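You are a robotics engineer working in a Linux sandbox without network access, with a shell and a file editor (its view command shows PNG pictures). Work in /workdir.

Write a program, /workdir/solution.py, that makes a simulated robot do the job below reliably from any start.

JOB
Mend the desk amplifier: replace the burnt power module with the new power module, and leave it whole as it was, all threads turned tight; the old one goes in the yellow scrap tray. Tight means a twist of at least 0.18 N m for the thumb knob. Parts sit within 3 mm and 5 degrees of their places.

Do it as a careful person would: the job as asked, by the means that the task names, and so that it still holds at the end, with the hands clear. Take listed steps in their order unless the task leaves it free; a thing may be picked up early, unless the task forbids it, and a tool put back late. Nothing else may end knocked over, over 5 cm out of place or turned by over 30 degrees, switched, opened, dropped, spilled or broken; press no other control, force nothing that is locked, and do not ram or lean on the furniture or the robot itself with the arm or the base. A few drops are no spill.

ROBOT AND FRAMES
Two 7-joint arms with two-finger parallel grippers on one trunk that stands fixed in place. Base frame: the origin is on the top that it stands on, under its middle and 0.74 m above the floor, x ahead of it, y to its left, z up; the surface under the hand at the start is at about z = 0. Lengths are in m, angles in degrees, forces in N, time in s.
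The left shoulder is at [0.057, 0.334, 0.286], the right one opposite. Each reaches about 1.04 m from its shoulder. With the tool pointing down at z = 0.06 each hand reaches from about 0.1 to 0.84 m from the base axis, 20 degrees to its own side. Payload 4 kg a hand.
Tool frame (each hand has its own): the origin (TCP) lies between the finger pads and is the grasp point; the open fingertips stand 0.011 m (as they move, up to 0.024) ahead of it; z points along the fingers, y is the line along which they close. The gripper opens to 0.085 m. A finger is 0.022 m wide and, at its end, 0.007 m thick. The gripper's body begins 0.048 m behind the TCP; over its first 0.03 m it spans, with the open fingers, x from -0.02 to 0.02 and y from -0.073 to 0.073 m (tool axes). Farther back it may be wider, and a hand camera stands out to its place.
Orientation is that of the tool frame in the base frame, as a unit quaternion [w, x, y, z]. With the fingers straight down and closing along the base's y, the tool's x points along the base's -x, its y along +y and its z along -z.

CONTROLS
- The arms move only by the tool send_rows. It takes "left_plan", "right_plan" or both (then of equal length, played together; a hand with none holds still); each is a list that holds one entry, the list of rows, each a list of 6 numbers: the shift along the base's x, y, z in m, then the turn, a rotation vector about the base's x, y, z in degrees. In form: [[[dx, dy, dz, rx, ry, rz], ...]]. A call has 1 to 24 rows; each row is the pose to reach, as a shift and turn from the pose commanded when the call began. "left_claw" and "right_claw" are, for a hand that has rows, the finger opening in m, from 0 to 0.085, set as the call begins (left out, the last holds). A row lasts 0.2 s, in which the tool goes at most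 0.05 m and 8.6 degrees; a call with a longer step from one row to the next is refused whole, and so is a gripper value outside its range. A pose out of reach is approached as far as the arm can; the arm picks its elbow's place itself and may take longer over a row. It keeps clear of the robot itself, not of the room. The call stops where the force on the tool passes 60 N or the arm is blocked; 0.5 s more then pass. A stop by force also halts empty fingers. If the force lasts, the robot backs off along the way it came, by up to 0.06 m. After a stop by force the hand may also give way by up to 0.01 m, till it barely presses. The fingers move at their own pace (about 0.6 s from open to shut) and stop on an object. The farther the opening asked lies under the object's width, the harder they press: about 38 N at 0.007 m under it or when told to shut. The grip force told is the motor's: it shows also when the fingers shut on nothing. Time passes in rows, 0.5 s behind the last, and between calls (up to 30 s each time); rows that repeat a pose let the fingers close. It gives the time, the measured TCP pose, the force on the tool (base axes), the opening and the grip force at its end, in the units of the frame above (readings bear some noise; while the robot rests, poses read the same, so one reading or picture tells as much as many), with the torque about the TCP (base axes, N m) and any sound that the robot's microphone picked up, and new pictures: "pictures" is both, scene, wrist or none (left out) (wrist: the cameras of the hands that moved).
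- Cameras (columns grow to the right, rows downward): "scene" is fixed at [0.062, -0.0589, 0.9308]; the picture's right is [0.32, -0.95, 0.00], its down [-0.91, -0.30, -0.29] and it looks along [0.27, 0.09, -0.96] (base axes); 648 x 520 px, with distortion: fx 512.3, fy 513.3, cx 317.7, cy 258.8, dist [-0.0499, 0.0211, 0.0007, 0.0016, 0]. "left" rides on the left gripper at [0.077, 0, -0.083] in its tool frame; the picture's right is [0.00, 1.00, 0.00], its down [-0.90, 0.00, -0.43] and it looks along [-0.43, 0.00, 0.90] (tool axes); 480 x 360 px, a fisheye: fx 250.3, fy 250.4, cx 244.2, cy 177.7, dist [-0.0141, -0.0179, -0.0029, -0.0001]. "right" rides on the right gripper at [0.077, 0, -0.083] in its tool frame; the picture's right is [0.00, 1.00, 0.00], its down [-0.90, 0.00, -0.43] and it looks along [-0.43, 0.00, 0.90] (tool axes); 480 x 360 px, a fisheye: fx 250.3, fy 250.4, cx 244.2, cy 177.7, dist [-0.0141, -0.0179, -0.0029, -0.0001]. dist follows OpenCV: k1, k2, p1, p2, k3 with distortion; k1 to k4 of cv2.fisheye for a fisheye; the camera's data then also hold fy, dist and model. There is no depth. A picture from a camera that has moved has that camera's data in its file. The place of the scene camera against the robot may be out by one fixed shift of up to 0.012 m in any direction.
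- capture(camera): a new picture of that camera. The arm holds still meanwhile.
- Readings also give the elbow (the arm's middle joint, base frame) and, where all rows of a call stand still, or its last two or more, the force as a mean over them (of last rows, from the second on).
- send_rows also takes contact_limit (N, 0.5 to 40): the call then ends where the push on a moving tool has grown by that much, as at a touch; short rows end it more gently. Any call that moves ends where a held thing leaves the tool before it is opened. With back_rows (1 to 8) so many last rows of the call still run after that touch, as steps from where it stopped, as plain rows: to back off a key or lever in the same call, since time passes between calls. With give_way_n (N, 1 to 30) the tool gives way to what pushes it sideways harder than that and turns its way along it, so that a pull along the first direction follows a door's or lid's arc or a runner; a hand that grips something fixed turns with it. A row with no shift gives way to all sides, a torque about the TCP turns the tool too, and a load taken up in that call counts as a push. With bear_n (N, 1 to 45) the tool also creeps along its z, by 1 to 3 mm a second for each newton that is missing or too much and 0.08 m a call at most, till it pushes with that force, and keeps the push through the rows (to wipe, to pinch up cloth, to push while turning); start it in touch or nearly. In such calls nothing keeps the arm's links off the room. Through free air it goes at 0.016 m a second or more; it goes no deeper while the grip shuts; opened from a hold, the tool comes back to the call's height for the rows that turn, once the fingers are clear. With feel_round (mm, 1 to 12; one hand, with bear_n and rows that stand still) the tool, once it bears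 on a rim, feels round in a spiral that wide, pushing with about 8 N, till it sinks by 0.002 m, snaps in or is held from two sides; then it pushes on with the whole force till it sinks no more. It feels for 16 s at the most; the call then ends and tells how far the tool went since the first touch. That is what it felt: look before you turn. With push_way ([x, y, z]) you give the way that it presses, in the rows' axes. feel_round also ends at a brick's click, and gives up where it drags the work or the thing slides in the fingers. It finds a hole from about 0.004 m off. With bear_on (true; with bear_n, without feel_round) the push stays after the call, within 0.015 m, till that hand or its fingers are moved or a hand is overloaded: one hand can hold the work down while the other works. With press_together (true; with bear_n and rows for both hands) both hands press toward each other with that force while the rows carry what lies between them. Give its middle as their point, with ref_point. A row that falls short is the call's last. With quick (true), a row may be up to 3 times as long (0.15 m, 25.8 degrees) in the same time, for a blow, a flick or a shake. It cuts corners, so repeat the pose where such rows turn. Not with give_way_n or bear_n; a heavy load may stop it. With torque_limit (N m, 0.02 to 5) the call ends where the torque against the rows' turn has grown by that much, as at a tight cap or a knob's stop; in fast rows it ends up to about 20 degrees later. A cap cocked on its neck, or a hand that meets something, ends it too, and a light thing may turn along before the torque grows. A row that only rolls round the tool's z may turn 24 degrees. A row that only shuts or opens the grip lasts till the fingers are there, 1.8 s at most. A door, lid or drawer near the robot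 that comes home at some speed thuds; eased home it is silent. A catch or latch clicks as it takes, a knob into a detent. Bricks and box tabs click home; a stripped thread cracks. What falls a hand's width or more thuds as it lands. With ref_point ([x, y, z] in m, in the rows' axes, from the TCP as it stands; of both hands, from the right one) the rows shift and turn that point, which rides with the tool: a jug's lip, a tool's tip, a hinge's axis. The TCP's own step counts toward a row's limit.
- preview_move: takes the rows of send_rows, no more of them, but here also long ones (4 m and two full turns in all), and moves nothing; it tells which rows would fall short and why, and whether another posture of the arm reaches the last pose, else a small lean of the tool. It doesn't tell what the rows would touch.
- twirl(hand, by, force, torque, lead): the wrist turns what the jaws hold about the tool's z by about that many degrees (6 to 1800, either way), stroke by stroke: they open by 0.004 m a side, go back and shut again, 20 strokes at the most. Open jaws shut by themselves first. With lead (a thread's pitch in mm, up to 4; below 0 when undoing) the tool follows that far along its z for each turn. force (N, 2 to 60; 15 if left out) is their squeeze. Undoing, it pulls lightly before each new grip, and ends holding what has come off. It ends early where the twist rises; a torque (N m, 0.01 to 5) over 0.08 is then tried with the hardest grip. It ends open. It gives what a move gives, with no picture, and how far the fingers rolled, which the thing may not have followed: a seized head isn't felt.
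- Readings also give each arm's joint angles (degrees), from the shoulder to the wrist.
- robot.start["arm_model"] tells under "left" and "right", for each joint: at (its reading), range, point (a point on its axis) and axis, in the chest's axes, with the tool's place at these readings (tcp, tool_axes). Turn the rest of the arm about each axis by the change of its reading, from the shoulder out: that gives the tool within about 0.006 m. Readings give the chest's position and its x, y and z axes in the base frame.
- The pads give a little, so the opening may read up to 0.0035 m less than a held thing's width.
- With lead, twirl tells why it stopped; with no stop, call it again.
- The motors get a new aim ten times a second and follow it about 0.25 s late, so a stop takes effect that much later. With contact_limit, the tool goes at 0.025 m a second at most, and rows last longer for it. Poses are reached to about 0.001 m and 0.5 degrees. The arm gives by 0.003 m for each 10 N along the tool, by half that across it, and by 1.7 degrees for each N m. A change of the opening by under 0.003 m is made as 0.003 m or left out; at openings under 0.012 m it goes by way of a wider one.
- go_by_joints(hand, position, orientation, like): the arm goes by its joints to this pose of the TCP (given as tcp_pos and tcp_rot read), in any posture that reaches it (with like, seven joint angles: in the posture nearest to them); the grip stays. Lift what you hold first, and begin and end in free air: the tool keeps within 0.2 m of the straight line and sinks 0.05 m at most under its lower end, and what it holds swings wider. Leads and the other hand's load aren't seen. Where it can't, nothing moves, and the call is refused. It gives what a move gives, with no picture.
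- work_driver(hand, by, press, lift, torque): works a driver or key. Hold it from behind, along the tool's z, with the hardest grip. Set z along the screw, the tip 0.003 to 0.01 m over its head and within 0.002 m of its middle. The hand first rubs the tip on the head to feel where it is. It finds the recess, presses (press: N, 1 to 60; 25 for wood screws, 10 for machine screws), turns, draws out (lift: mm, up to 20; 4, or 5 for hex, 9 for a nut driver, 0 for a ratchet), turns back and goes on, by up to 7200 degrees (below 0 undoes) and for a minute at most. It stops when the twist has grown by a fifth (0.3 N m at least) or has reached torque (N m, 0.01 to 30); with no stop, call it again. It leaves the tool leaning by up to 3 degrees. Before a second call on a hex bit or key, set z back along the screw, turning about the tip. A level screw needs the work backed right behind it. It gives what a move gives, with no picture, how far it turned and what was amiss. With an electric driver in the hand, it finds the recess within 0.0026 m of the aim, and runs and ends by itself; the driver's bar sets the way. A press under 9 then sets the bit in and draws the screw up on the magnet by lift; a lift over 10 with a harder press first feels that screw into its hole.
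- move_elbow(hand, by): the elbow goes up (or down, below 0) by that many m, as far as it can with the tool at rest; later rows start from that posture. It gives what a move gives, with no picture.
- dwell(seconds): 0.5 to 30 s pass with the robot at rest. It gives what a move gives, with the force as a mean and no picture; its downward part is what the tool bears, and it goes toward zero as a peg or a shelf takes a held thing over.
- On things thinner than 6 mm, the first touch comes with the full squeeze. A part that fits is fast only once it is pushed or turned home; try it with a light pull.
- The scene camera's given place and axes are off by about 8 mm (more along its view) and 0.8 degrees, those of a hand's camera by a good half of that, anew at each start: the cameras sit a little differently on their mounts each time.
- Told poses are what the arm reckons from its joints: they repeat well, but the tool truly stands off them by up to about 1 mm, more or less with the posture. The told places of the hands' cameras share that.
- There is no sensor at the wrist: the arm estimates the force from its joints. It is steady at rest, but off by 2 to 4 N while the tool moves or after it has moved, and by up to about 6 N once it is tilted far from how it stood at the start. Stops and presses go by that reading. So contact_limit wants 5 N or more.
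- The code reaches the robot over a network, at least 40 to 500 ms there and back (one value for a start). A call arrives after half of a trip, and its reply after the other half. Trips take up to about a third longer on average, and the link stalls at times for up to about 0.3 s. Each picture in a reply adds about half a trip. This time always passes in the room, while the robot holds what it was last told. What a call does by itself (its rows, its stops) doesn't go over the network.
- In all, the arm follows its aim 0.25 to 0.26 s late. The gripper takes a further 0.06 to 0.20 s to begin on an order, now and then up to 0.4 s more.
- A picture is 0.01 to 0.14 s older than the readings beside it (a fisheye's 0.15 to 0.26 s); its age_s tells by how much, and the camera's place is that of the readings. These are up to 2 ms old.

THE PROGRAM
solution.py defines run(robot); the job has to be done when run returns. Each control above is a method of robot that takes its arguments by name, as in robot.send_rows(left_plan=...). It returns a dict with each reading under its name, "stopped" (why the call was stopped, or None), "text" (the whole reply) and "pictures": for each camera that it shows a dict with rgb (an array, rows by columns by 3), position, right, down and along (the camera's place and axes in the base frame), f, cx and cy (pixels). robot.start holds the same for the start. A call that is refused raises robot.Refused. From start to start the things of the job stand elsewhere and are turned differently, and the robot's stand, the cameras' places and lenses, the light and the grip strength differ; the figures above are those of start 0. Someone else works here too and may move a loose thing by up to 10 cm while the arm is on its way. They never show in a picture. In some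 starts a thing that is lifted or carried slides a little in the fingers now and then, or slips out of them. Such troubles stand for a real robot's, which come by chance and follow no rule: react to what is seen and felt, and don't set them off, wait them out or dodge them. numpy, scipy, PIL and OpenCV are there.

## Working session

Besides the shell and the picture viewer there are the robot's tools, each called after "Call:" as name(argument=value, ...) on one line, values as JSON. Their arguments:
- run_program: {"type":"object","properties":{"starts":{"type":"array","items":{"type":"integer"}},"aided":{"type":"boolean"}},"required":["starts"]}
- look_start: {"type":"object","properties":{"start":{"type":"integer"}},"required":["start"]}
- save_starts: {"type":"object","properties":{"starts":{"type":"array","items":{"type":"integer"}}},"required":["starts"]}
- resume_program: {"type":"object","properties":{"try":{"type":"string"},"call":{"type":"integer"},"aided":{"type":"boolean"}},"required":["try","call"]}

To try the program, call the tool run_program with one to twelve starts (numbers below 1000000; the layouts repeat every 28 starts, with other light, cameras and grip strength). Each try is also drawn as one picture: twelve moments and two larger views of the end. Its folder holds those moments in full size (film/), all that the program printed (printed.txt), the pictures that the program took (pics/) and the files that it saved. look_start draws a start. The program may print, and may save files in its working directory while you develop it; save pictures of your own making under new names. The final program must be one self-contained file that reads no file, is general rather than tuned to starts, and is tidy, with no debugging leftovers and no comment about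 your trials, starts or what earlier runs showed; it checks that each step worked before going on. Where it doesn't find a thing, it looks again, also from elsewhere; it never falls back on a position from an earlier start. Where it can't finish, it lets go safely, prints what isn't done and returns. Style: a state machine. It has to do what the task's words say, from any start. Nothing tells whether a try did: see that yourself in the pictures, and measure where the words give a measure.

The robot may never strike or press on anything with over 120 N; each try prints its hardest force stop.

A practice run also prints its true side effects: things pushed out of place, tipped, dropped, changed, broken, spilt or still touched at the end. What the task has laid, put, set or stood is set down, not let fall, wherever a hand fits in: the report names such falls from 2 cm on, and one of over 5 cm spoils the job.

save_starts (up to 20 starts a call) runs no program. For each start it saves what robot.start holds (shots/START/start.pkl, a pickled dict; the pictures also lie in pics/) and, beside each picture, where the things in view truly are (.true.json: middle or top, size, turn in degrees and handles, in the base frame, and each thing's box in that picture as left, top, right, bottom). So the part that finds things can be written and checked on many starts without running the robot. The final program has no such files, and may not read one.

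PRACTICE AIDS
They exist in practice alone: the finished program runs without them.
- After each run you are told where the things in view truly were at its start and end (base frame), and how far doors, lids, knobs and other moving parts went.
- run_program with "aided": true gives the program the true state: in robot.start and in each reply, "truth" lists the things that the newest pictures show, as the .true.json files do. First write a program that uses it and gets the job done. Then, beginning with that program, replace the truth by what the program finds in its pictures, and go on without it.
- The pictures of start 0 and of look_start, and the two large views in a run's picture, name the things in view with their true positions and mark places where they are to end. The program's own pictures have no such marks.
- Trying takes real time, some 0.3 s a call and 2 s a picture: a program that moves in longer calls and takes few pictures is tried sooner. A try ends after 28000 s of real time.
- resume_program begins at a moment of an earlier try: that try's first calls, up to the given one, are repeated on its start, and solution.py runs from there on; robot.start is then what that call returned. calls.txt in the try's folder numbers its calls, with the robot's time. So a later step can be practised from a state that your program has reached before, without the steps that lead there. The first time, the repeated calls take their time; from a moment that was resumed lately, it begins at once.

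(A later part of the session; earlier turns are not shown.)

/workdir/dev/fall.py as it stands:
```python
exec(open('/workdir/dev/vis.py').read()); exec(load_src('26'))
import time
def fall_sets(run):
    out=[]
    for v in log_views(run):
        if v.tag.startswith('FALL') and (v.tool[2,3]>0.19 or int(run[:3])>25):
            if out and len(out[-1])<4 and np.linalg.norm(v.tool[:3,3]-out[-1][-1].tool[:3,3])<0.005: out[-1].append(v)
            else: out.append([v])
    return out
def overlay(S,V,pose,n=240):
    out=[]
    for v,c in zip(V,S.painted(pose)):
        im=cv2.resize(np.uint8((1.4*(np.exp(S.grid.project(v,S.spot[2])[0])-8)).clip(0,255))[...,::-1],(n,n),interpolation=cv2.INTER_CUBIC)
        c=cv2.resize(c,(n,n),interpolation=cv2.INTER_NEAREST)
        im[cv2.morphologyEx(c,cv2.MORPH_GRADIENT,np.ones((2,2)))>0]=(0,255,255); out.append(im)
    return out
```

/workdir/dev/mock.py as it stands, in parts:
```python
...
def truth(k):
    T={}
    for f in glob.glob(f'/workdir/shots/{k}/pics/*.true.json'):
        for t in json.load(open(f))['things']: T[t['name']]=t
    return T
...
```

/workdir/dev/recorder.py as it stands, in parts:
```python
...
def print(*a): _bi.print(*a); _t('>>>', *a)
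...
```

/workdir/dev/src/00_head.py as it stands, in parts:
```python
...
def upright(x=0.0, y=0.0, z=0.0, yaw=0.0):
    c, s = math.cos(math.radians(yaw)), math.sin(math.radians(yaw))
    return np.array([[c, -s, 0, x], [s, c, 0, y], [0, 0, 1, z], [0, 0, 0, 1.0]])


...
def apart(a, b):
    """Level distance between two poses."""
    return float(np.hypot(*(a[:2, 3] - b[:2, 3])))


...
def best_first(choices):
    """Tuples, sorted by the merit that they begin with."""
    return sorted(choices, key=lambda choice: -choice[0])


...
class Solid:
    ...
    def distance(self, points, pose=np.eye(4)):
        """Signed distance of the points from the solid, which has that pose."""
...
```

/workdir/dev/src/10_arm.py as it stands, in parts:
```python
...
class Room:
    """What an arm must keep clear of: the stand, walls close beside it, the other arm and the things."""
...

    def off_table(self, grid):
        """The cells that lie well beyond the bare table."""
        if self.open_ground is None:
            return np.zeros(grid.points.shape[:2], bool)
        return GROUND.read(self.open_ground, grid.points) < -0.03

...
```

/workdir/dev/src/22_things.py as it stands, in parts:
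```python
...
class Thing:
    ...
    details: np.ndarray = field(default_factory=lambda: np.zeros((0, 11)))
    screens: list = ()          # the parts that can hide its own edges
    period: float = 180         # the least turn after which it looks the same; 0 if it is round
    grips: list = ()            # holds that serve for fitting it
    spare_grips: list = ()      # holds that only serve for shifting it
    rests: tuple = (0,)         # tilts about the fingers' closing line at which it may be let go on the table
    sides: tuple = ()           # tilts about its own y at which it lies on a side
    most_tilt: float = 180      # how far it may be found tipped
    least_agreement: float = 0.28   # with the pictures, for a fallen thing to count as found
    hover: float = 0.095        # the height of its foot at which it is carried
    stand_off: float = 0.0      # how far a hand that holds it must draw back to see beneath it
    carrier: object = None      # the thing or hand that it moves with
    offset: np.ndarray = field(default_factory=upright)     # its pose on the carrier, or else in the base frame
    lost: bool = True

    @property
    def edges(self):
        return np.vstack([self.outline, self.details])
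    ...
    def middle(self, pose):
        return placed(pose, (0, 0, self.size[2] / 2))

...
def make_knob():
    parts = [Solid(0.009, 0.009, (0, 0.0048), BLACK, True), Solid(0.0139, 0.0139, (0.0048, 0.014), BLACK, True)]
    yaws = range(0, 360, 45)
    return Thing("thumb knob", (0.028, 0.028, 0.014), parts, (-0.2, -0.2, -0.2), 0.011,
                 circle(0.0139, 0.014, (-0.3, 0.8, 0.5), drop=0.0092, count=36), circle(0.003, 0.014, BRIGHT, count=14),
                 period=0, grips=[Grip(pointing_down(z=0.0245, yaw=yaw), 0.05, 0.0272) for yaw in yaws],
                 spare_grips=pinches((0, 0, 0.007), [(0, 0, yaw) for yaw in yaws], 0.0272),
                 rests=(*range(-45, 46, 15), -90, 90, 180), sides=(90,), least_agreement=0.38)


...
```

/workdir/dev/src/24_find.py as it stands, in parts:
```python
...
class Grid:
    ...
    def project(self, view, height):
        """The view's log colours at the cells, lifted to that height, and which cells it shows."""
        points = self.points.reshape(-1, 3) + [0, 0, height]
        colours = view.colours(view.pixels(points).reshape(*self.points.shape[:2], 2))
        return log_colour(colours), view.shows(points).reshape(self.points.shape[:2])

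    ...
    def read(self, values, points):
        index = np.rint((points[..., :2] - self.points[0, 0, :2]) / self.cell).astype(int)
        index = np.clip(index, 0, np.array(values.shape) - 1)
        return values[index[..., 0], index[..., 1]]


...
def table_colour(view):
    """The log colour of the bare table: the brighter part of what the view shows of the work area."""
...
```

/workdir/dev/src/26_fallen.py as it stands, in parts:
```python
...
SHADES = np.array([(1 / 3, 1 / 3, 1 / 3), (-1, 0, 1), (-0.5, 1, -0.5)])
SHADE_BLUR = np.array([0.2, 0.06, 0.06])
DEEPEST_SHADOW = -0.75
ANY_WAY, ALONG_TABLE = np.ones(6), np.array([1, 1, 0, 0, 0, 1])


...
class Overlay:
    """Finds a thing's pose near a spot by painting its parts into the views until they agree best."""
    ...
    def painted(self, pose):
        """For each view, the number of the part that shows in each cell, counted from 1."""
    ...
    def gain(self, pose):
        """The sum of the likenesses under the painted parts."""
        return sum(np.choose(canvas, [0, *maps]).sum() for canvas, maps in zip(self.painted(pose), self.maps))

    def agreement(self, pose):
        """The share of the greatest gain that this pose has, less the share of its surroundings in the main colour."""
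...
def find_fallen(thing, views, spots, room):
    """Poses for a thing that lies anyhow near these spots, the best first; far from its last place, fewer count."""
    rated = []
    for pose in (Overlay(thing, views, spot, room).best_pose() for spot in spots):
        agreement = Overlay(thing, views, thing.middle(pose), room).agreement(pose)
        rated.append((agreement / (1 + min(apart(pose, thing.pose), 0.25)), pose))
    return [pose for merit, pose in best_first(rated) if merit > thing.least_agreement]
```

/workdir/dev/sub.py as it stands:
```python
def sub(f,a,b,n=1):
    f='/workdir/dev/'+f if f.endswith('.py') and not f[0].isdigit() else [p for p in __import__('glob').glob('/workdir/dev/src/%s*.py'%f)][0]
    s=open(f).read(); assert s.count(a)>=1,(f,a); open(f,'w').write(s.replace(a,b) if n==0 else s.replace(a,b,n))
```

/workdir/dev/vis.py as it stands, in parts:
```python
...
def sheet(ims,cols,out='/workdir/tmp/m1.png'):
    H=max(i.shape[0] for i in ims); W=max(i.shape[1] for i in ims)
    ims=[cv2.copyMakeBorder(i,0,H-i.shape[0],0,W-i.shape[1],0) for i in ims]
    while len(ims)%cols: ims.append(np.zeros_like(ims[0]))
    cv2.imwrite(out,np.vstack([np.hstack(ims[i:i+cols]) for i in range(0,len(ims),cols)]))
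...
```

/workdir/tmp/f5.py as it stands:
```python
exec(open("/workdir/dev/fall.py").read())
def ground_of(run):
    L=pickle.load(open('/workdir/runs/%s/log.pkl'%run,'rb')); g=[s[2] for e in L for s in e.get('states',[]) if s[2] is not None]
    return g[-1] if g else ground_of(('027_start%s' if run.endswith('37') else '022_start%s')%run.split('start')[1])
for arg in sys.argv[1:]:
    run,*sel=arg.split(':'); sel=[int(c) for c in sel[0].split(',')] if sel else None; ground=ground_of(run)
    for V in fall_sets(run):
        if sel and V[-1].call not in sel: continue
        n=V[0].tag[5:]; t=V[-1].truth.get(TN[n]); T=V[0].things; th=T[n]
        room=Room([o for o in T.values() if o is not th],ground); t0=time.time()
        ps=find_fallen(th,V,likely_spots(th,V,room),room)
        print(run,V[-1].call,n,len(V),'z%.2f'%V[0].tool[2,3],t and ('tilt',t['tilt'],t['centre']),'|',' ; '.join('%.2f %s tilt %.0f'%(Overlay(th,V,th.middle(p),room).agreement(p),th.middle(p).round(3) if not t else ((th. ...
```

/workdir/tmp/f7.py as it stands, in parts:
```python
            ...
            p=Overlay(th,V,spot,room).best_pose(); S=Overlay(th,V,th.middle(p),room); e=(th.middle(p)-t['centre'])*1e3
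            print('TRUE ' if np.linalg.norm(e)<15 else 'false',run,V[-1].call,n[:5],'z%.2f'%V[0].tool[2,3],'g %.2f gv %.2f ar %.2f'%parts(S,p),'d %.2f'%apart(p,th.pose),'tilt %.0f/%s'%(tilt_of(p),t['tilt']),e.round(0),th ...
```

```bash
cd /workdir; sed -i "s/'d %.2f'%apart(p,th.pose),/'d %.2f'%apart(p,th.pose),'in %.0f'%(1e3*min(q.distance(th.middle(p),o.pose) for o in room.things for q in o.parts if not q.rounded)),/" tmp/f7.py
(timeout 560 python3 tmp/f7.py knob 031_start29:26,34,58,66,94,138,268,287,322,341 039_start1 039_start11 036_start29 > tmp/o1.txt 2>&1 &) ; timeout 560 python3 tmp/f7.py knob 039_start2:58,66,74,110,129,157,168,179,204,212,408,416 039_start20 039_start7:58,66,74,82,90,98,106,133,141 > tmp/o2.txt 2>&1; sleep 100; cat tmp/o1.txt tmp/o2.txt | awk '{g=$7; a=$11; if ($1=="TRUE" || g-a>0.12) print}' | cut -c1-140
```

```text
TRUE  031_start29 26 thumb z0.20 g 0.66 gv 0.69 ar 0.09 d 0.00 in 13 tilt 172/0 [1. 0. 6.] [ 0.242 -0.06   0.081]
TRUE  031_start29 26 thumb z0.20 g 0.66 gv 0.68 ar 0.12 d 0.01 in 7 tilt 28/0 [ 1. -2. -0.] [ 0.242 -0.062  0.075]
TRUE  031_start29 34 thumb z0.22 g 0.56 gv 0.56 ar 0.10 d 0.01 in 8 tilt 30/0 [2. 1. 1.] [ 0.243 -0.059  0.076]
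TRUE  031_start29 34 thumb z0.22 g 0.53 gv 0.53 ar 0.10 d 0.00 in 7 tilt 5/0 [ 1. -1.  0.] [ 0.242 -0.061  0.075]
TRUE  031_start29 58 thumb z0.20 g 0.96 gv 0.96 ar 0.03 d 0.00 in 105 tilt 0/0 [0. 0. 0.] [ 0.273 -0.202  0.007]
false 031_start29 58 thumb z0.20 g 0.40 gv 0.63 ar 0.19 d 0.11 in -5 tilt 12/0 [ -5. 116.  16.] [ 0.268 -0.086  0.023]
false 031_start29 58 thumb z0.20 g 0.26 gv 0.65 ar 0.09 d 0.11 in -6 tilt 122/0 [-73.  93.  16.] [ 0.2   -0.109  0.023]
TRUE  031_start29 66 thumb z0.15 g 0.96 gv 0.96 ar 0.10 d 0.00 in 105 tilt 0/0 [ 0. -0.  0.] [ 0.273 -0.202  0.007]
false 031_start29 66 thumb z0.15 g 0.38 gv 0.62 ar 0.13 d 0.11 in -4 tilt 155/0 [ -6. 115.  15.] [ 0.267 -0.087  0.022]
TRUE  031_start29 94 thumb z0.20 g 0.55 gv 0.65 ar 0.01 d 0.00 in 14 tilt 24/0 [-1.  0.  1.] [ 0.221 -0.042  0.082]
TRUE  031_start29 138 thumb z0.15 g 0.96 gv 0.96 ar 0.07 d 0.00 in 59 tilt 0/0 [0. 0. 0.] [0.177 0.073 0.007]
TRUE  031_start29 138 thumb z0.15 g 0.95 gv 0.95 ar 0.09 d 0.00 in 59 tilt 0/0 [ 0. -0.  0.] [0.177 0.073 0.007]
false 031_start29 138 thumb z0.15 g 0.32 gv 0.64 ar 0.18 d 0.08 in -2 tilt 76/0 [  1. -75.  22.] [ 0.178 -0.002  0.029]
false 031_start29 268 thumb z0.28 g 0.25 gv 0.76 ar 0.05 d 0.12 in -1 tilt 27/90 [  73. -483.    6.] [ 0.197 -0.106  0.02 ]
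false 031_start29 287 thumb z0.16 g 0.56 gv 0.80 ar 0.28 d 0.08 in -6 tilt 26/90 [ 132. -343.   17.] [0.256 0.034 0.031]
false 031_start29 287 thumb z0.16 g 0.57 gv 0.82 ar 0.30 d 0.08 in -3 tilt 110/90 [ 131. -340.   20.] [0.255 0.037 0.034]
false 031_start29 287 thumb z0.16 g 0.56 gv 0.80 ar 0.32 d 0.08 in -6 tilt 28/90 [ 131. -344.   15.] [0.255 0.033 0.029]
false 031_start29 322 thumb z0.28 g 0.26 gv 0.72 ar 0.07 d 0.11 in -2 tilt 56/90 [  72. -484.   12.] [ 0.196 -0.107  0.026]
false 031_start29 341 thumb z0.16 g 0.57 gv 0.81 ar 0.31 d 0.08 in -7 tilt 24/90 [ 132. -344.   15.] [0.256 0.033 0.029]
false 031_start29 341 thumb z0.16 g 0.57 gv 0.80 ar 0.32 d 0.08 in -7 tilt 25/90 [ 131. -344.   13.] [0.255 0.033 0.027]
false 031_start29 341 thumb z0.16 g 0.59 gv 0.83 ar 0.32 d 0.08 in -6 tilt 72/90 [ 133. -345.   17.] [0.257 0.032 0.031]
TRUE  039_start1 65 thumb z0.20 g 0.92 gv 0.92 ar 0.01 d 0.02 in 65 tilt 180/180 [ 0. -1.  0.] [ 0.252 -0.168  0.007]
false 039_start1 65 thumb z0.20 g 0.24 gv 0.67 ar 0.06 d 0.08 in -2 tilt 59/180 [16. 87. 19.] [ 0.268 -0.08   0.026]
false 039_start1 65 thumb z0.20 g 0.18 gv 0.74 ar 0.02 d 0.09 in -2 tilt 2/180 [-53.  61.  18.] [ 0.199 -0.106  0.025]
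TRUE  039_start1 73 thumb z0.15 g 0.94 gv 0.94 ar 0.06 d 0.02 in 64 tilt 180/180 [ 0. -1.  0.] [ 0.252 -0.168  0.007]
false 039_start1 73 thumb z0.15 g 0.50 gv 0.77 ar 0.14 d 0.08 in -6 tilt 97/180 [14. 82.  9.] [ 0.266 -0.085  0.016]
false 039_start1 73 thumb z0.15 g 0.16 gv 0.56 ar 0.03 d 0.09 in -2 tilt 60/180 [-53.  60.  25.] [ 0.199 -0.107  0.032]
TRUE  039_start1 92 thumb z0.20 g 0.95 gv 0.95 ar 0.09 d 0.01 in 82 tilt 0/0 [ 0. -1.  0.] [ 0.182 -0.209  0.007]
false 039_start1 92 thumb z0.20 g 0.40 gv 0.71 ar 0.22 d 0.09 in -6 tilt 75/0 [14. 96. 11.] [ 0.196 -0.112  0.018]
TRUE  039_start1 101 thumb z0.15 g 0.95 gv 0.95 ar 0.13 d 0.01 in 82 tilt 0/0 [ 0. -1.  0.] [ 0.182 -0.209  0.007]
false 039_start1 101 thumb z0.15 g 0.38 gv 0.73 ar 0.19 d 0.09 in -7 tilt 84/0 [13. 95. 12.] [ 0.195 -0.113  0.019]
false 039_start1 101 thumb z0.15 g 0.21 gv 0.77 ar 0.03 d 0.15 in -5 tilt 103/0 [ 85. 125.  10.] [ 0.267 -0.083  0.017]
TRUE  039_start11 333 thumb z0.20 g 0.62 gv 0.65 ar 0.22 d 0.11 in 9 tilt 0/180 [-2. -0.  0.] [0.277 0.036 0.007]
false 039_start11 333 thumb z0.20 g 0.27 gv 0.65 ar 0.08 d 0.07 in -3 tilt 60/180 [-27. -58.  24.] [ 0.252 -0.022  0.031]
TRUE  039_start11 333 thumb z0.20 g 0.64 gv 0.66 ar 0.18 d 0.11 in 10 tilt 180/180 [-0.  0.  0.] [0.279 0.036 0.007]
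TRUE  039_start11 344 thumb z0.15 g 0.75 gv 0.83 ar 0.42 d 0.11 in 7 tilt 0/180 [-3. -0.  0.] [0.276 0.036 0.007]
TRUE  039_start11 344 thumb z0.15 g 0.74 gv 0.82 ar 0.41 d 0.11 in 7 tilt 0/180 [-3.  1.  0.] [0.276 0.037 0.007]
TRUE  039_start11 352 thumb z0.15 g 0.75 gv 0.84 ar 0.42 d 0.11 in 7 tilt 0/180 [-3. -0.  0.] [0.276 0.036 0.007]
false 039_start11 352 thumb z0.15 g 0.18 gv 0.72 ar 0.05 d 0.06 in -2 tilt 138/180 [-28. -58.  20.] [ 0.251 -0.022  0.027]
TRUE  039_start11 352 thumb z0.15 g 0.76 gv 0.83 ar 0.42 d 0.11 in 7 tilt 0/180 [-3. -0.  0.] [0.276 0.036 0.007]
TRUE  039_start11 363 thumb z0.28 g 0.35 gv 0.91 ar 0.11 d 0.11 in 8 tilt 90/180 [-2. -1.  7.] [0.277 0.035 0.014]
TRUE  039_start11 363 thumb z0.28 g 0.35 gv 0.90 ar 0.11 d 0.11 in 8 tilt 90/180 [-2. -1.  7.] [0.277 0.035 0.014]
false 039_start11 371 thumb z0.30 g 0.22 gv 0.65 ar 0.04 d 0.07 in -3 tilt 64/180 [-28. -59.  25.] [ 0.251 -0.023  0.032]
TRUE  039_start11 371 thumb z0.30 g 0.36 gv 0.68 ar 0.17 d 0.11 in 8 tilt 0/180 [-2. -0.  0.] [0.277 0.036 0.007]
TRUE  039_start11 371 thumb z0.30 g 0.37 gv 0.71 ar 0.19 d 0.11 in 6 tilt 180/180 [-4.  2.  0.] [0.275 0.038 0.007]
false 039_start11 379 thumb z0.24 g 0.30 gv 0.81 ar 0.09 d 0.15 in -1 tilt 109/180 [-132.  -62.   17.] [ 0.147 -0.026  0.024]
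TRUE  039_start11 390 thumb z0.34 g 0.65 gv 0.81 ar 0.12 d 0.11 in 8 tilt 180/180 [-2.  1.  0.] [0.277 0.037 0.007]
TRUE  039_start11 390 thumb z0.34 g 0.66 gv 0.81 ar 0.12 d 0.11 in 8 tilt 180/180 [-2.  2.  0.] [0.277 0.038 0.007]
TRUE  039_start11 398 thumb z0.28 g 0.56 gv 0.80 ar 0.07 d 0.11 in 9 tilt 180/180 [-1.  2.  0.] [0.278 0.038 0.007]
TRUE  039_start11 398 thumb z0.28 g 0.56 gv 0.81 ar 0.07 d 0.11 in 9 tilt 180/180 [-1.  2.  0.] [0.278 0.038 0.007]
TRUE  039_start11 398 thumb z0.28 g 0.65 gv 0.75 ar 0.13 d 0.11 in 12 tilt 114/180 [2. 5. 8.] [0.281 0.041 0.015]
TRUE  039_start11 406 thumb z0.16 g 0.27 gv 0.78 ar 0.04 d 0.11 in 10 tilt 180/180 [0. 1. 0.] [0.279 0.037 0.007]
TRUE  039_start11 406 thumb z0.16 g 0.27 gv 0.78 ar 0.04 d 0.11 in 10 tilt 180/180 [0. 1. 0.] [0.279 0.037 0.007]
TRUE  039_start11 406 thumb z0.16 g 0.27 gv 0.79 ar 0.04 d 0.11 in 10 tilt 180/180 [0. 1. 0.] [0.279 0.037 0.007]
TRUE  039_start11 414 thumb z0.16 g 0.79 gv 0.86 ar 0.31 d 0.11 in 9 tilt 180/180 [-1.  1.  0.] [0.278 0.037 0.007]
TRUE  039_start11 414 thumb z0.16 g 0.79 gv 0.87 ar 0.33 d 0.11 in 8 tilt 180/180 [-2.  0.  0.] [0.277 0.036 0.007]
TRUE  039_start11 440 thumb z0.20 g 0.90 gv 0.90 ar 0.01 d 0.00 in 61 tilt 180/179 [ 1. -0.  0.] [ 0.322 -0.048  0.007]
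false 039_start11 440 thumb z0.20 g 0.46 gv 0.67 ar 0.18 d 0.08 in -6 tilt 79/179 [-66.  26.  17.] [ 0.255 -0.022  0.024]
false 039_start11 440 thumb z0.20 g 0.28 gv 0.60 ar 0.14 d 0.12 in -4 tilt 66/179 [-61.  98.  15.] [0.26  0.05  0.022]
TRUE  039_start11 451 thumb z0.15 g 0.93 gv 0.93 ar 0.02 d 0.00 in 61 tilt 180/179 [ 0. -0.  0.] [ 0.321 -0.048  0.007]
false 039_start11 451 thumb z0.15 g 0.37 gv 0.76 ar 0.06 d 0.08 in -5 tilt 99/179 [-66.  28.  12.] [ 0.255 -0.02   0.019]
false 039_start11 451 thumb z0.15 g 0.28 gv 0.74 ar 0.10 d 0.12 in -5 tilt 94/179 [-60.  97.  15.] [0.261 0.049 0.022]
TRUE  039_start11 475 thumb z0.20 g 0.91 gv 0.91 ar 0.04 d 0.01 in 63 tilt 90/90 [ 0.  1. -0.] [0.087 0.124 0.014]
TRUE  039_start11 483 thumb z0.15 g 0.83 gv 0.83 ar 0.04 d 0.01 in 63 tilt 90/90 [-0.  1. -0.] [0.087 0.124 0.014]
false 039_start11 483 thumb z0.15 g 0.29 gv 0.82 ar 0.05 d 0.07 in 0 tilt 107/90 [ 73. -30.   4.] [0.16  0.093 0.018]
TRUE  039_start2 58 thumb z0.20 g 0.20 gv 0.26 ar 0.01 d 0.00 in 12 tilt 9/0 [ 0. -1. -1.] [ 0.207 -0.037  0.08 ]
false 039_start2 58 thumb z0.20 g 0.35 gv 0.84 ar 0.07 d 0.01 in -3 tilt 19/0 [ -0.  -8. -16.] [ 0.207 -0.044  0.065]
TRUE  039_start2 66 thumb z0.22 g 0.13 gv 0.16 ar 0.02 d 0.00 in 9 tilt 8/0 [ 0. -1. -4.] [ 0.207 -0.037  0.077]
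TRUE  039_start2 66 thumb z0.22 g 0.08 gv 0.10 ar 0.05 d 0.00 in -1 tilt 2/0 [  0.  -5. -14.] [ 0.207 -0.041  0.067]
false 039_start2 74 thumb z0.28 g 0.29 gv 0.74 ar 0.08 d 0.08 in -4 tilt 140/0 [ 51. -63. -43.] [ 0.258 -0.099  0.038]
false 039_start2 74 thumb z0.28 g 0.33 gv 0.58 ar 0.20 d 0.05 in -3 tilt 56/0 [ 17. -56. -53.] [ 0.224 -0.092  0.028]
false 039_start2 74 thumb z0.28 g 0.41 gv 0.57 ar 0.24 d 0.07 in -5 tilt 95/0 [ 13. -61. -54.] [ 0.22  -0.097  0.027]
TRUE  039_start2 110 thumb z0.34 g 0.33 gv 0.40 ar 0.00 d 0.00 in 10 tilt 3/0 [ 1. -1. -3.] [ 0.208 -0.037  0.078]
TRUE  039_start2 129 thumb z0.22 g 0.14 gv 0.18 ar 0.01 d 0.00 in 11 tilt 8/0 [ 0. -1. -2.] [ 0.207 -0.037  0.079]
false 039_start2 129 thumb z0.22 g 0.32 gv 0.76 ar 0.07 d 0.01 in -3 tilt 1/0 [  0.  -6. -16.] [ 0.207 -0.042  0.065]
false 039_start2 157 thumb z0.29 g 0.41 gv 0.41 ar 0.23 d 0.43 in 197 tilt 111/0 [-122. -401.  -66.] [ 0.085 -0.437  0.015]
false 039_start2 157 thumb z0.29 g 0.50 gv 0.69 ar 0.23 d 0.06 in -3 tilt 20/0 [ 11. -63. -47.] [ 0.218 -0.099  0.034]
false 039_start2 157 thumb z0.29 g 0.57 gv 0.78 ar 0.27 d 0.06 in -3 tilt 85/0 [ 11. -63. -40.] [ 0.218 -0.099  0.041]
TRUE  039_start2 168 thumb z0.29 g 0.45 gv 0.58 ar 0.06 d 0.00 in 12 tilt 16/0 [-3. -3. -1.] [ 0.204 -0.039  0.08 ]
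TRUE  039_start2 168 thumb z0.29 g 0.30 gv 0.38 ar 0.02 d 0.00 in 12 tilt 10/0 [-4. -0. -1.] [ 0.203 -0.036  0.08 ]
TRUE  039_start2 179 thumb z0.22 g 0.30 gv 0.42 ar 0.04 d 0.01 in 11 tilt 57/0 [ 2. -3. -2.] [ 0.209 -0.039  0.079]
false 039_start2 179 thumb z0.22 g 0.35 gv 0.85 ar 0.07 d 0.01 in -2 tilt 0/0 [  0.  -6. -15.] [ 0.207 -0.042  0.066]
TRUE  039_start2 204 thumb z0.20 g 0.94 gv 0.94 ar 0.06 d 0.00 in 52 tilt 0/0 [-0. -1.  0.] [ 0.133 -0.141  0.007]
TRUE  039_start2 212 thumb z0.15 g 0.95 gv 0.95 ar 0.10 d 0.00 in 51 tilt 0/0 [-1. -1.  0.] [ 0.132 -0.141  0.007]
false 039_start2 212 thumb z0.15 g 0.50 gv 0.81 ar 0.28 d 0.06 in -2 tilt 6/0 [15. 61.  1.] [ 0.148 -0.079  0.008]
false 039_start2 212 thumb z0.15 g 0.50 gv 0.80 ar 0.27 d 0.06 in -3 tilt 6/0 [14. 60.  2.] [ 0.147 -0.08   0.009]
TRUE  039_start2 408 thumb z0.20 g 0.80 gv 0.80 ar 0.01 d 0.09 in 47 tilt 0/0 [0. 0. 0.] [ 0.08  -0.067  0.007]
false 039_start2 408 thumb z0.20 g 0.48 gv 0.78 ar 0.33 d 0.04 in -5 tilt 58/0 [ 79. -18.  15.] [ 0.159 -0.085  0.022]
TRUE  039_start2 408 thumb z0.20 g 0.80 gv 0.80 ar 0.00 d 0.09 in 47 tilt 0/0 [1. 0. 0.] [ 0.081 -0.067  0.007]
TRUE  039_start2 416 thumb z0.15 g 0.93 gv 0.93 ar 0.47 d 0.09 in 49 tilt 0/0 [-1.  2.  0.] [ 0.079 -0.065  0.007]
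TRUE  039_start2 416 thumb z0.15 g 0.93 gv 0.93 ar 0.42 d 0.09 in 48 tilt 0/0 [-0.  1.  0.] [ 0.08  -0.066  0.007]
TRUE  039_start2 416 thumb z0.15 g 0.93 gv 0.93 ar 0.41 d 0.09 in 49 tilt 0/0 [-1.  1.  0.] [ 0.079 -0.066  0.007]
TRUE  039_start20 360 thumb z0.20 g 0.71 gv 0.86 ar 0.02 d 0.10 in 37 tilt 0/0 [1. 0. 0.] [ 0.137 -0.196  0.007]
TRUE  039_start20 360 thumb z0.20 g 0.72 gv 0.87 ar 0.02 d 0.10 in 37 tilt 0/0 [1. 0. 0.] [ 0.137 -0.196  0.007]
TRUE  039_start20 369 thumb z0.15 g 0.89 gv 0.89 ar 0.06 d 0.10 in 35 tilt 0/0 [0. 1. 0.] [ 0.136 -0.195  0.007]
TRUE  039_start7 58 thumb z0.20 g 0.75 gv 0.81 ar 0.34 d 0.01 in 19 tilt 0/180 [-1. -3.  0.] [0.22  0.166 0.007]
TRUE  039_start7 58 thumb z0.20 g 0.75 gv 0.81 ar 0.34 d 0.01 in 19 tilt 0/180 [-1. -3.  0.] [0.22  0.166 0.007]
TRUE  039_start7 58 thumb z0.20 g 0.75 gv 0.82 ar 0.35 d 0.01 in 19 tilt 0/180 [-1. -3.  0.] [0.22  0.166 0.007]
TRUE  039_start7 66 thumb z0.28 g 0.63 gv 0.70 ar 0.30 d 0.00 in 17 tilt 0/180 [-3. -5.  0.] [0.218 0.164 0.007]
false 039_start7 66 thumb z0.28 g 0.14 gv 0.74 ar 0.02 d 0.12 in -2 tilt 59/180 [ -84. -104.   29.] [0.137 0.065 0.036]
TRUE  039_start7 74 thumb z0.24 g 0.54 gv 0.72 ar 0.08 d 0.01 in 21 tilt 180/180 [ 0. -1.  0.] [0.221 0.168 0.007]
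false 039_start7 74 thumb z0.24 g 0.24 gv 0.75 ar 0.02 d 0.07 in -0 tilt 130/180 [-72. -40.  12.] [0.149 0.129 0.019]
false 039_start7 74 thumb z0.24 g 0.25 gv 0.61 ar 0.03 d 0.13 in -7 tilt 92/180 [ -89. -103.   26.] [0.132 0.066 0.033]
TRUE  039_start7 82 thumb z0.15 g 0.69 gv 0.76 ar 0.39 d 0.01 in 18 tilt 0/180 [-2. -3.  0.] [0.219 0.166 0.007]
TRUE  039_start7 82 thumb z0.15 g 0.69 gv 0.76 ar 0.38 d 0.01 in 19 tilt 0/180 [-2. -3.  0.] [0.219 0.166 0.007]
TRUE  039_start7 82 thumb z0.15 g 0.69 gv 0.76 ar 0.39 d 0.00 in 18 tilt 0/180 [-2. -4.  0.] [0.219 0.165 0.007]
TRUE  039_start7 90 thumb z0.29 g 0.34 gv 0.34 ar 0.23 d 0.00 in 18 tilt 180/180 [-0. -4.  0.] [0.221 0.165 0.007]
false 039_start7 90 thumb z0.29 g 0.22 gv 0.56 ar 0.05 d 0.33 in 207 tilt 90/180 [-189.  266.    7.] [0.032 0.435 0.014]
TRUE  039_start7 90 thumb z0.29 g 0.32 gv 0.32 ar 0.21 d 0.01 in 19 tilt 180/180 [-0. -3.  0.] [0.221 0.166 0.007]
TRUE  039_start7 98 thumb z0.30 g 0.71 gv 0.74 ar 0.08 d 0.01 in 19 tilt 180/180 [-1. -3.  0.] [0.22  0.166 0.007]
false 039_start7 98 thumb z0.30 g 0.26 gv 0.65 ar 0.07 d 0.05 in -3 tilt 108/180 [ 32. -42.  20.] [0.253 0.127 0.027]
TRUE  039_start7 106 thumb z0.15 g 0.73 gv 0.81 ar 0.37 d 0.01 in 20 tilt 180/180 [-1. -2.  0.] [0.22  0.167 0.007]
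TRUE  039_start7 106 thumb z0.15 g 0.73 gv 0.81 ar 0.36 d 0.01 in 20 tilt 180/180 [-1. -2.  0.] [0.22  0.167 0.007]
TRUE  039_start7 106 thumb z0.15 g 0.73 gv 0.81 ar 0.35 d 0.01 in 20 tilt 180/180 [-1. -2.  0.] [0.22  0.167 0.007]
false 039_start7 141 thumb z0.30 g 0.29 gv 0.75 ar 0.12 d 0.15 in -1 tilt 98/180 [  12. -156.   19.] [0.233 0.013 0.026]
```

```bash
cd /workdir; python3 - <<'E'
exec(open('/workdir/dev/sub.py').read())
sub('26','''        rated.append((agreement / (1 + min(apart(pose, thing.pose), 0.25)), pose))
    return [pose for merit, pose in best_first(rated) if merit > thing.least_agreement]''','''        if not room.fills(thing.middle(pose)):
            rated.append((agreement / (1 + min(apart(pose, thing.pose), 0.25)), pose))
    return [pose for merit, pose in best_first(rated) if merit > LEAST_AGREEMENT]''')
sub('26','DEEPEST_SHADOW = -0.75\n','DEEPEST_SHADOW = -0.75\nLEAST_AGREEMENT = 0.27\n')
sub('22','    least_agreement: float = 0.28   # with the pictures, for a fallen thing to count as found\n','')
sub('22',', sides=(90,), least_agreement=0.38)',', sides=(90,))')
sub('10','''    def off_table(self, grid):''','''    def fills(self, point):
        """True if one of the things takes up that point; round parts do not count, as the stud goes through others."""
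        return any(part.distance(point, thing.pose) < 0.001
                   for thing in self.things for part in thing.parts if not part.rounded)

    def off_table(self, grid):''')
E
cat tmp/f6.py
```

```text
exec(open("/workdir/tmp/f5.py").read().split("for arg in")[0])
run='039_start7'; ground=ground_of(run); ims=[]
for V in fall_sets(run)[:7]:
    n=V[0].tag[5:]; t=V[-1].truth.get(TN[n]); T=V[0].things; th=T[n]
    room=Room([o for o in T.values() if o is not th],ground)
    p=upright(*t['centre'][:2])@th.lying(180); S=Overlay(th,V,th.middle(p),room)
    w=sum((c>0).sum() for c in S.painted(p)); print(V[-1].call,'agree %.2f'%S.agreement(p),'gain/most %.2f'%(S.gain(p)/w))
    for v,m,o in zip(V,S.maps,overlay(S,V,p,200)):
        ims+=[o,cv2.resize(np.uint8(127+127*m[1])[...,None].repeat(3,2),(200,200),interpolation=cv2.INTER_NEAREST)]
sheet(ims,8)
```

```bash
cd /workdir; cat > tmp/f6.py <<'E'
exec(open("/workdir/tmp/f5.py").read().split("for arg in")[0])
run=sys.argv[1]; sel=[int(c) for c in sys.argv[2].split(',')]; ground=ground_of(run); ims=[]
for V in fall_sets(run):
    if V[-1].call not in sel: continue
    n=V[0].tag[5:]; t=V[-1].truth.get(TN[n]); T=V[0].things; th=T[n]
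    room=Room([o for o in T.values() if o is not th],ground)
    p=upright(*t['centre'][:2],t['centre'][2]-0.007); S=Overlay(th,V,th.middle(p),room)
    w=sum((c>0).sum() for c in S.painted(p)); print(V[-1].call,'agree %.2f'%S.agreement(p),'gain/most %.2f'%(S.gain(p)/w))
    for v,m,o,c in zip(V,S.maps,overlay(S,V,p,200),S.painted(p)):
        sh=(S.grid.project(v,S.spot[2])[0]-table_colour(v))@SHADES.T
        print('   ',np.percentile(sh[c>0],[20,50,80],axis=0).T.round(2).tolist())
        ims+=[o,cv2.resize(np.uint8(127+127*m[1])[...,None].repeat(3,2),(200,200),interpolation=cv2.INTER_NEAREST)]
sheet(ims,8)
E
python3 tmp/f6.py 039_start2 58,66,168,179; cp tmp/m1.png tmp/m2.png; python3 tmp/f6.py 031_start29 26,94
```

```text
58 agree 0.17 gain/most 0.18
    [[-1.5, -1.44, -1.32], [0.15, 0.17, 0.21], [-0.05, -0.04, -0.03]]
    [[-1.28, -1.14, -1.1], [0.13, 0.15, 0.17], [-0.05, -0.04, -0.03]]
    [[-1.23, -1.14, -1.04], [0.12, 0.14, 0.16], [-0.05, -0.04, -0.03]]
    [[-1.45, -1.39, -1.3], [0.15, 0.17, 0.21], [-0.05, -0.04, -0.03]]
66 agree 0.06 gain/most 0.09
    [[-1.39, -1.32, -1.22], [0.11, 0.13, 0.17], [-0.07, -0.06, -0.05]]
    [[-1.2, -1.11, -0.99], [0.1, 0.12, 0.14], [-0.05, -0.05, -0.04]]
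    [[-1.23, -1.09, -1.04], [0.13, 0.14, 0.16], [-0.05, -0.05, -0.04]]
    [[-1.46, -1.39, -1.26], [0.14, 0.15, 0.19], [-0.06, -0.05, -0.03]]
168 agree 0.24 gain/most 0.30
    [[-1.75, -1.33, -1.23], [0.2, 0.23, 0.36], [-0.05, -0.04, -0.01]]
    [[-1.74, -1.39, -1.24], [0.08, 0.19, 0.31], [-0.05, -0.03, -0.01]]
    [[-1.75, -1.32, -1.19], [0.18, 0.21, 0.31], [-0.06, -0.05, -0.02]]
    [[-0.02, -0.01, -0.01], [0.01, 0.01, 0.02], [-0.01, -0.01, -0.01]]
179 agree 0.14 gain/most 0.16
    [[-1.49, -1.43, -1.34], [0.14, 0.16, 0.2], [-0.05, -0.04, -0.03]]
    [[-1.22, -1.12, -1.06], [0.13, 0.14, 0.17], [-0.05, -0.04, -0.03]]
    [[-1.23, -1.14, -1.06], [0.12, 0.14, 0.16], [-0.05, -0.04, -0.03]]
    [[-1.43, -1.38, -1.28], [0.15, 0.17, 0.22], [-0.05, -0.04, -0.03]]
26 agree 0.56 gain/most 0.66
    [[-1.57, -1.48, -1.36], [0.15, 0.17, 0.21], [-0.05, -0.04, -0.03]]
    [[-1.38, -1.3, -1.2], [0.14, 0.16, 0.18], [-0.05, -0.04, -0.03]]
    [[-1.34, -1.25, -1.17], [0.15, 0.16, 0.18], [-0.05, -0.04, -0.03]]
    [[-1.65, -1.52, -1.4], [0.16, 0.18, 0.22], [-0.05, -0.04, -0.02]]
94 agree 0.51 gain/most 0.53
    [[-1.59, -1.52, -1.38], [0.16, 0.18, 0.24], [-0.05, -0.03, -0.02]]
    [[-1.37, -1.3, -1.18], [0.15, 0.16, 0.18], [-0.05, -0.04, -0.03]]
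    [[-1.35, -1.24, -1.18], [0.15, 0.16, 0.19], [-0.05, -0.04, -0.03]]
    [[-1.64, -1.57, -1.41], [0.17, 0.18, 0.23], [-0.05, -0.04, -0.02]]
```

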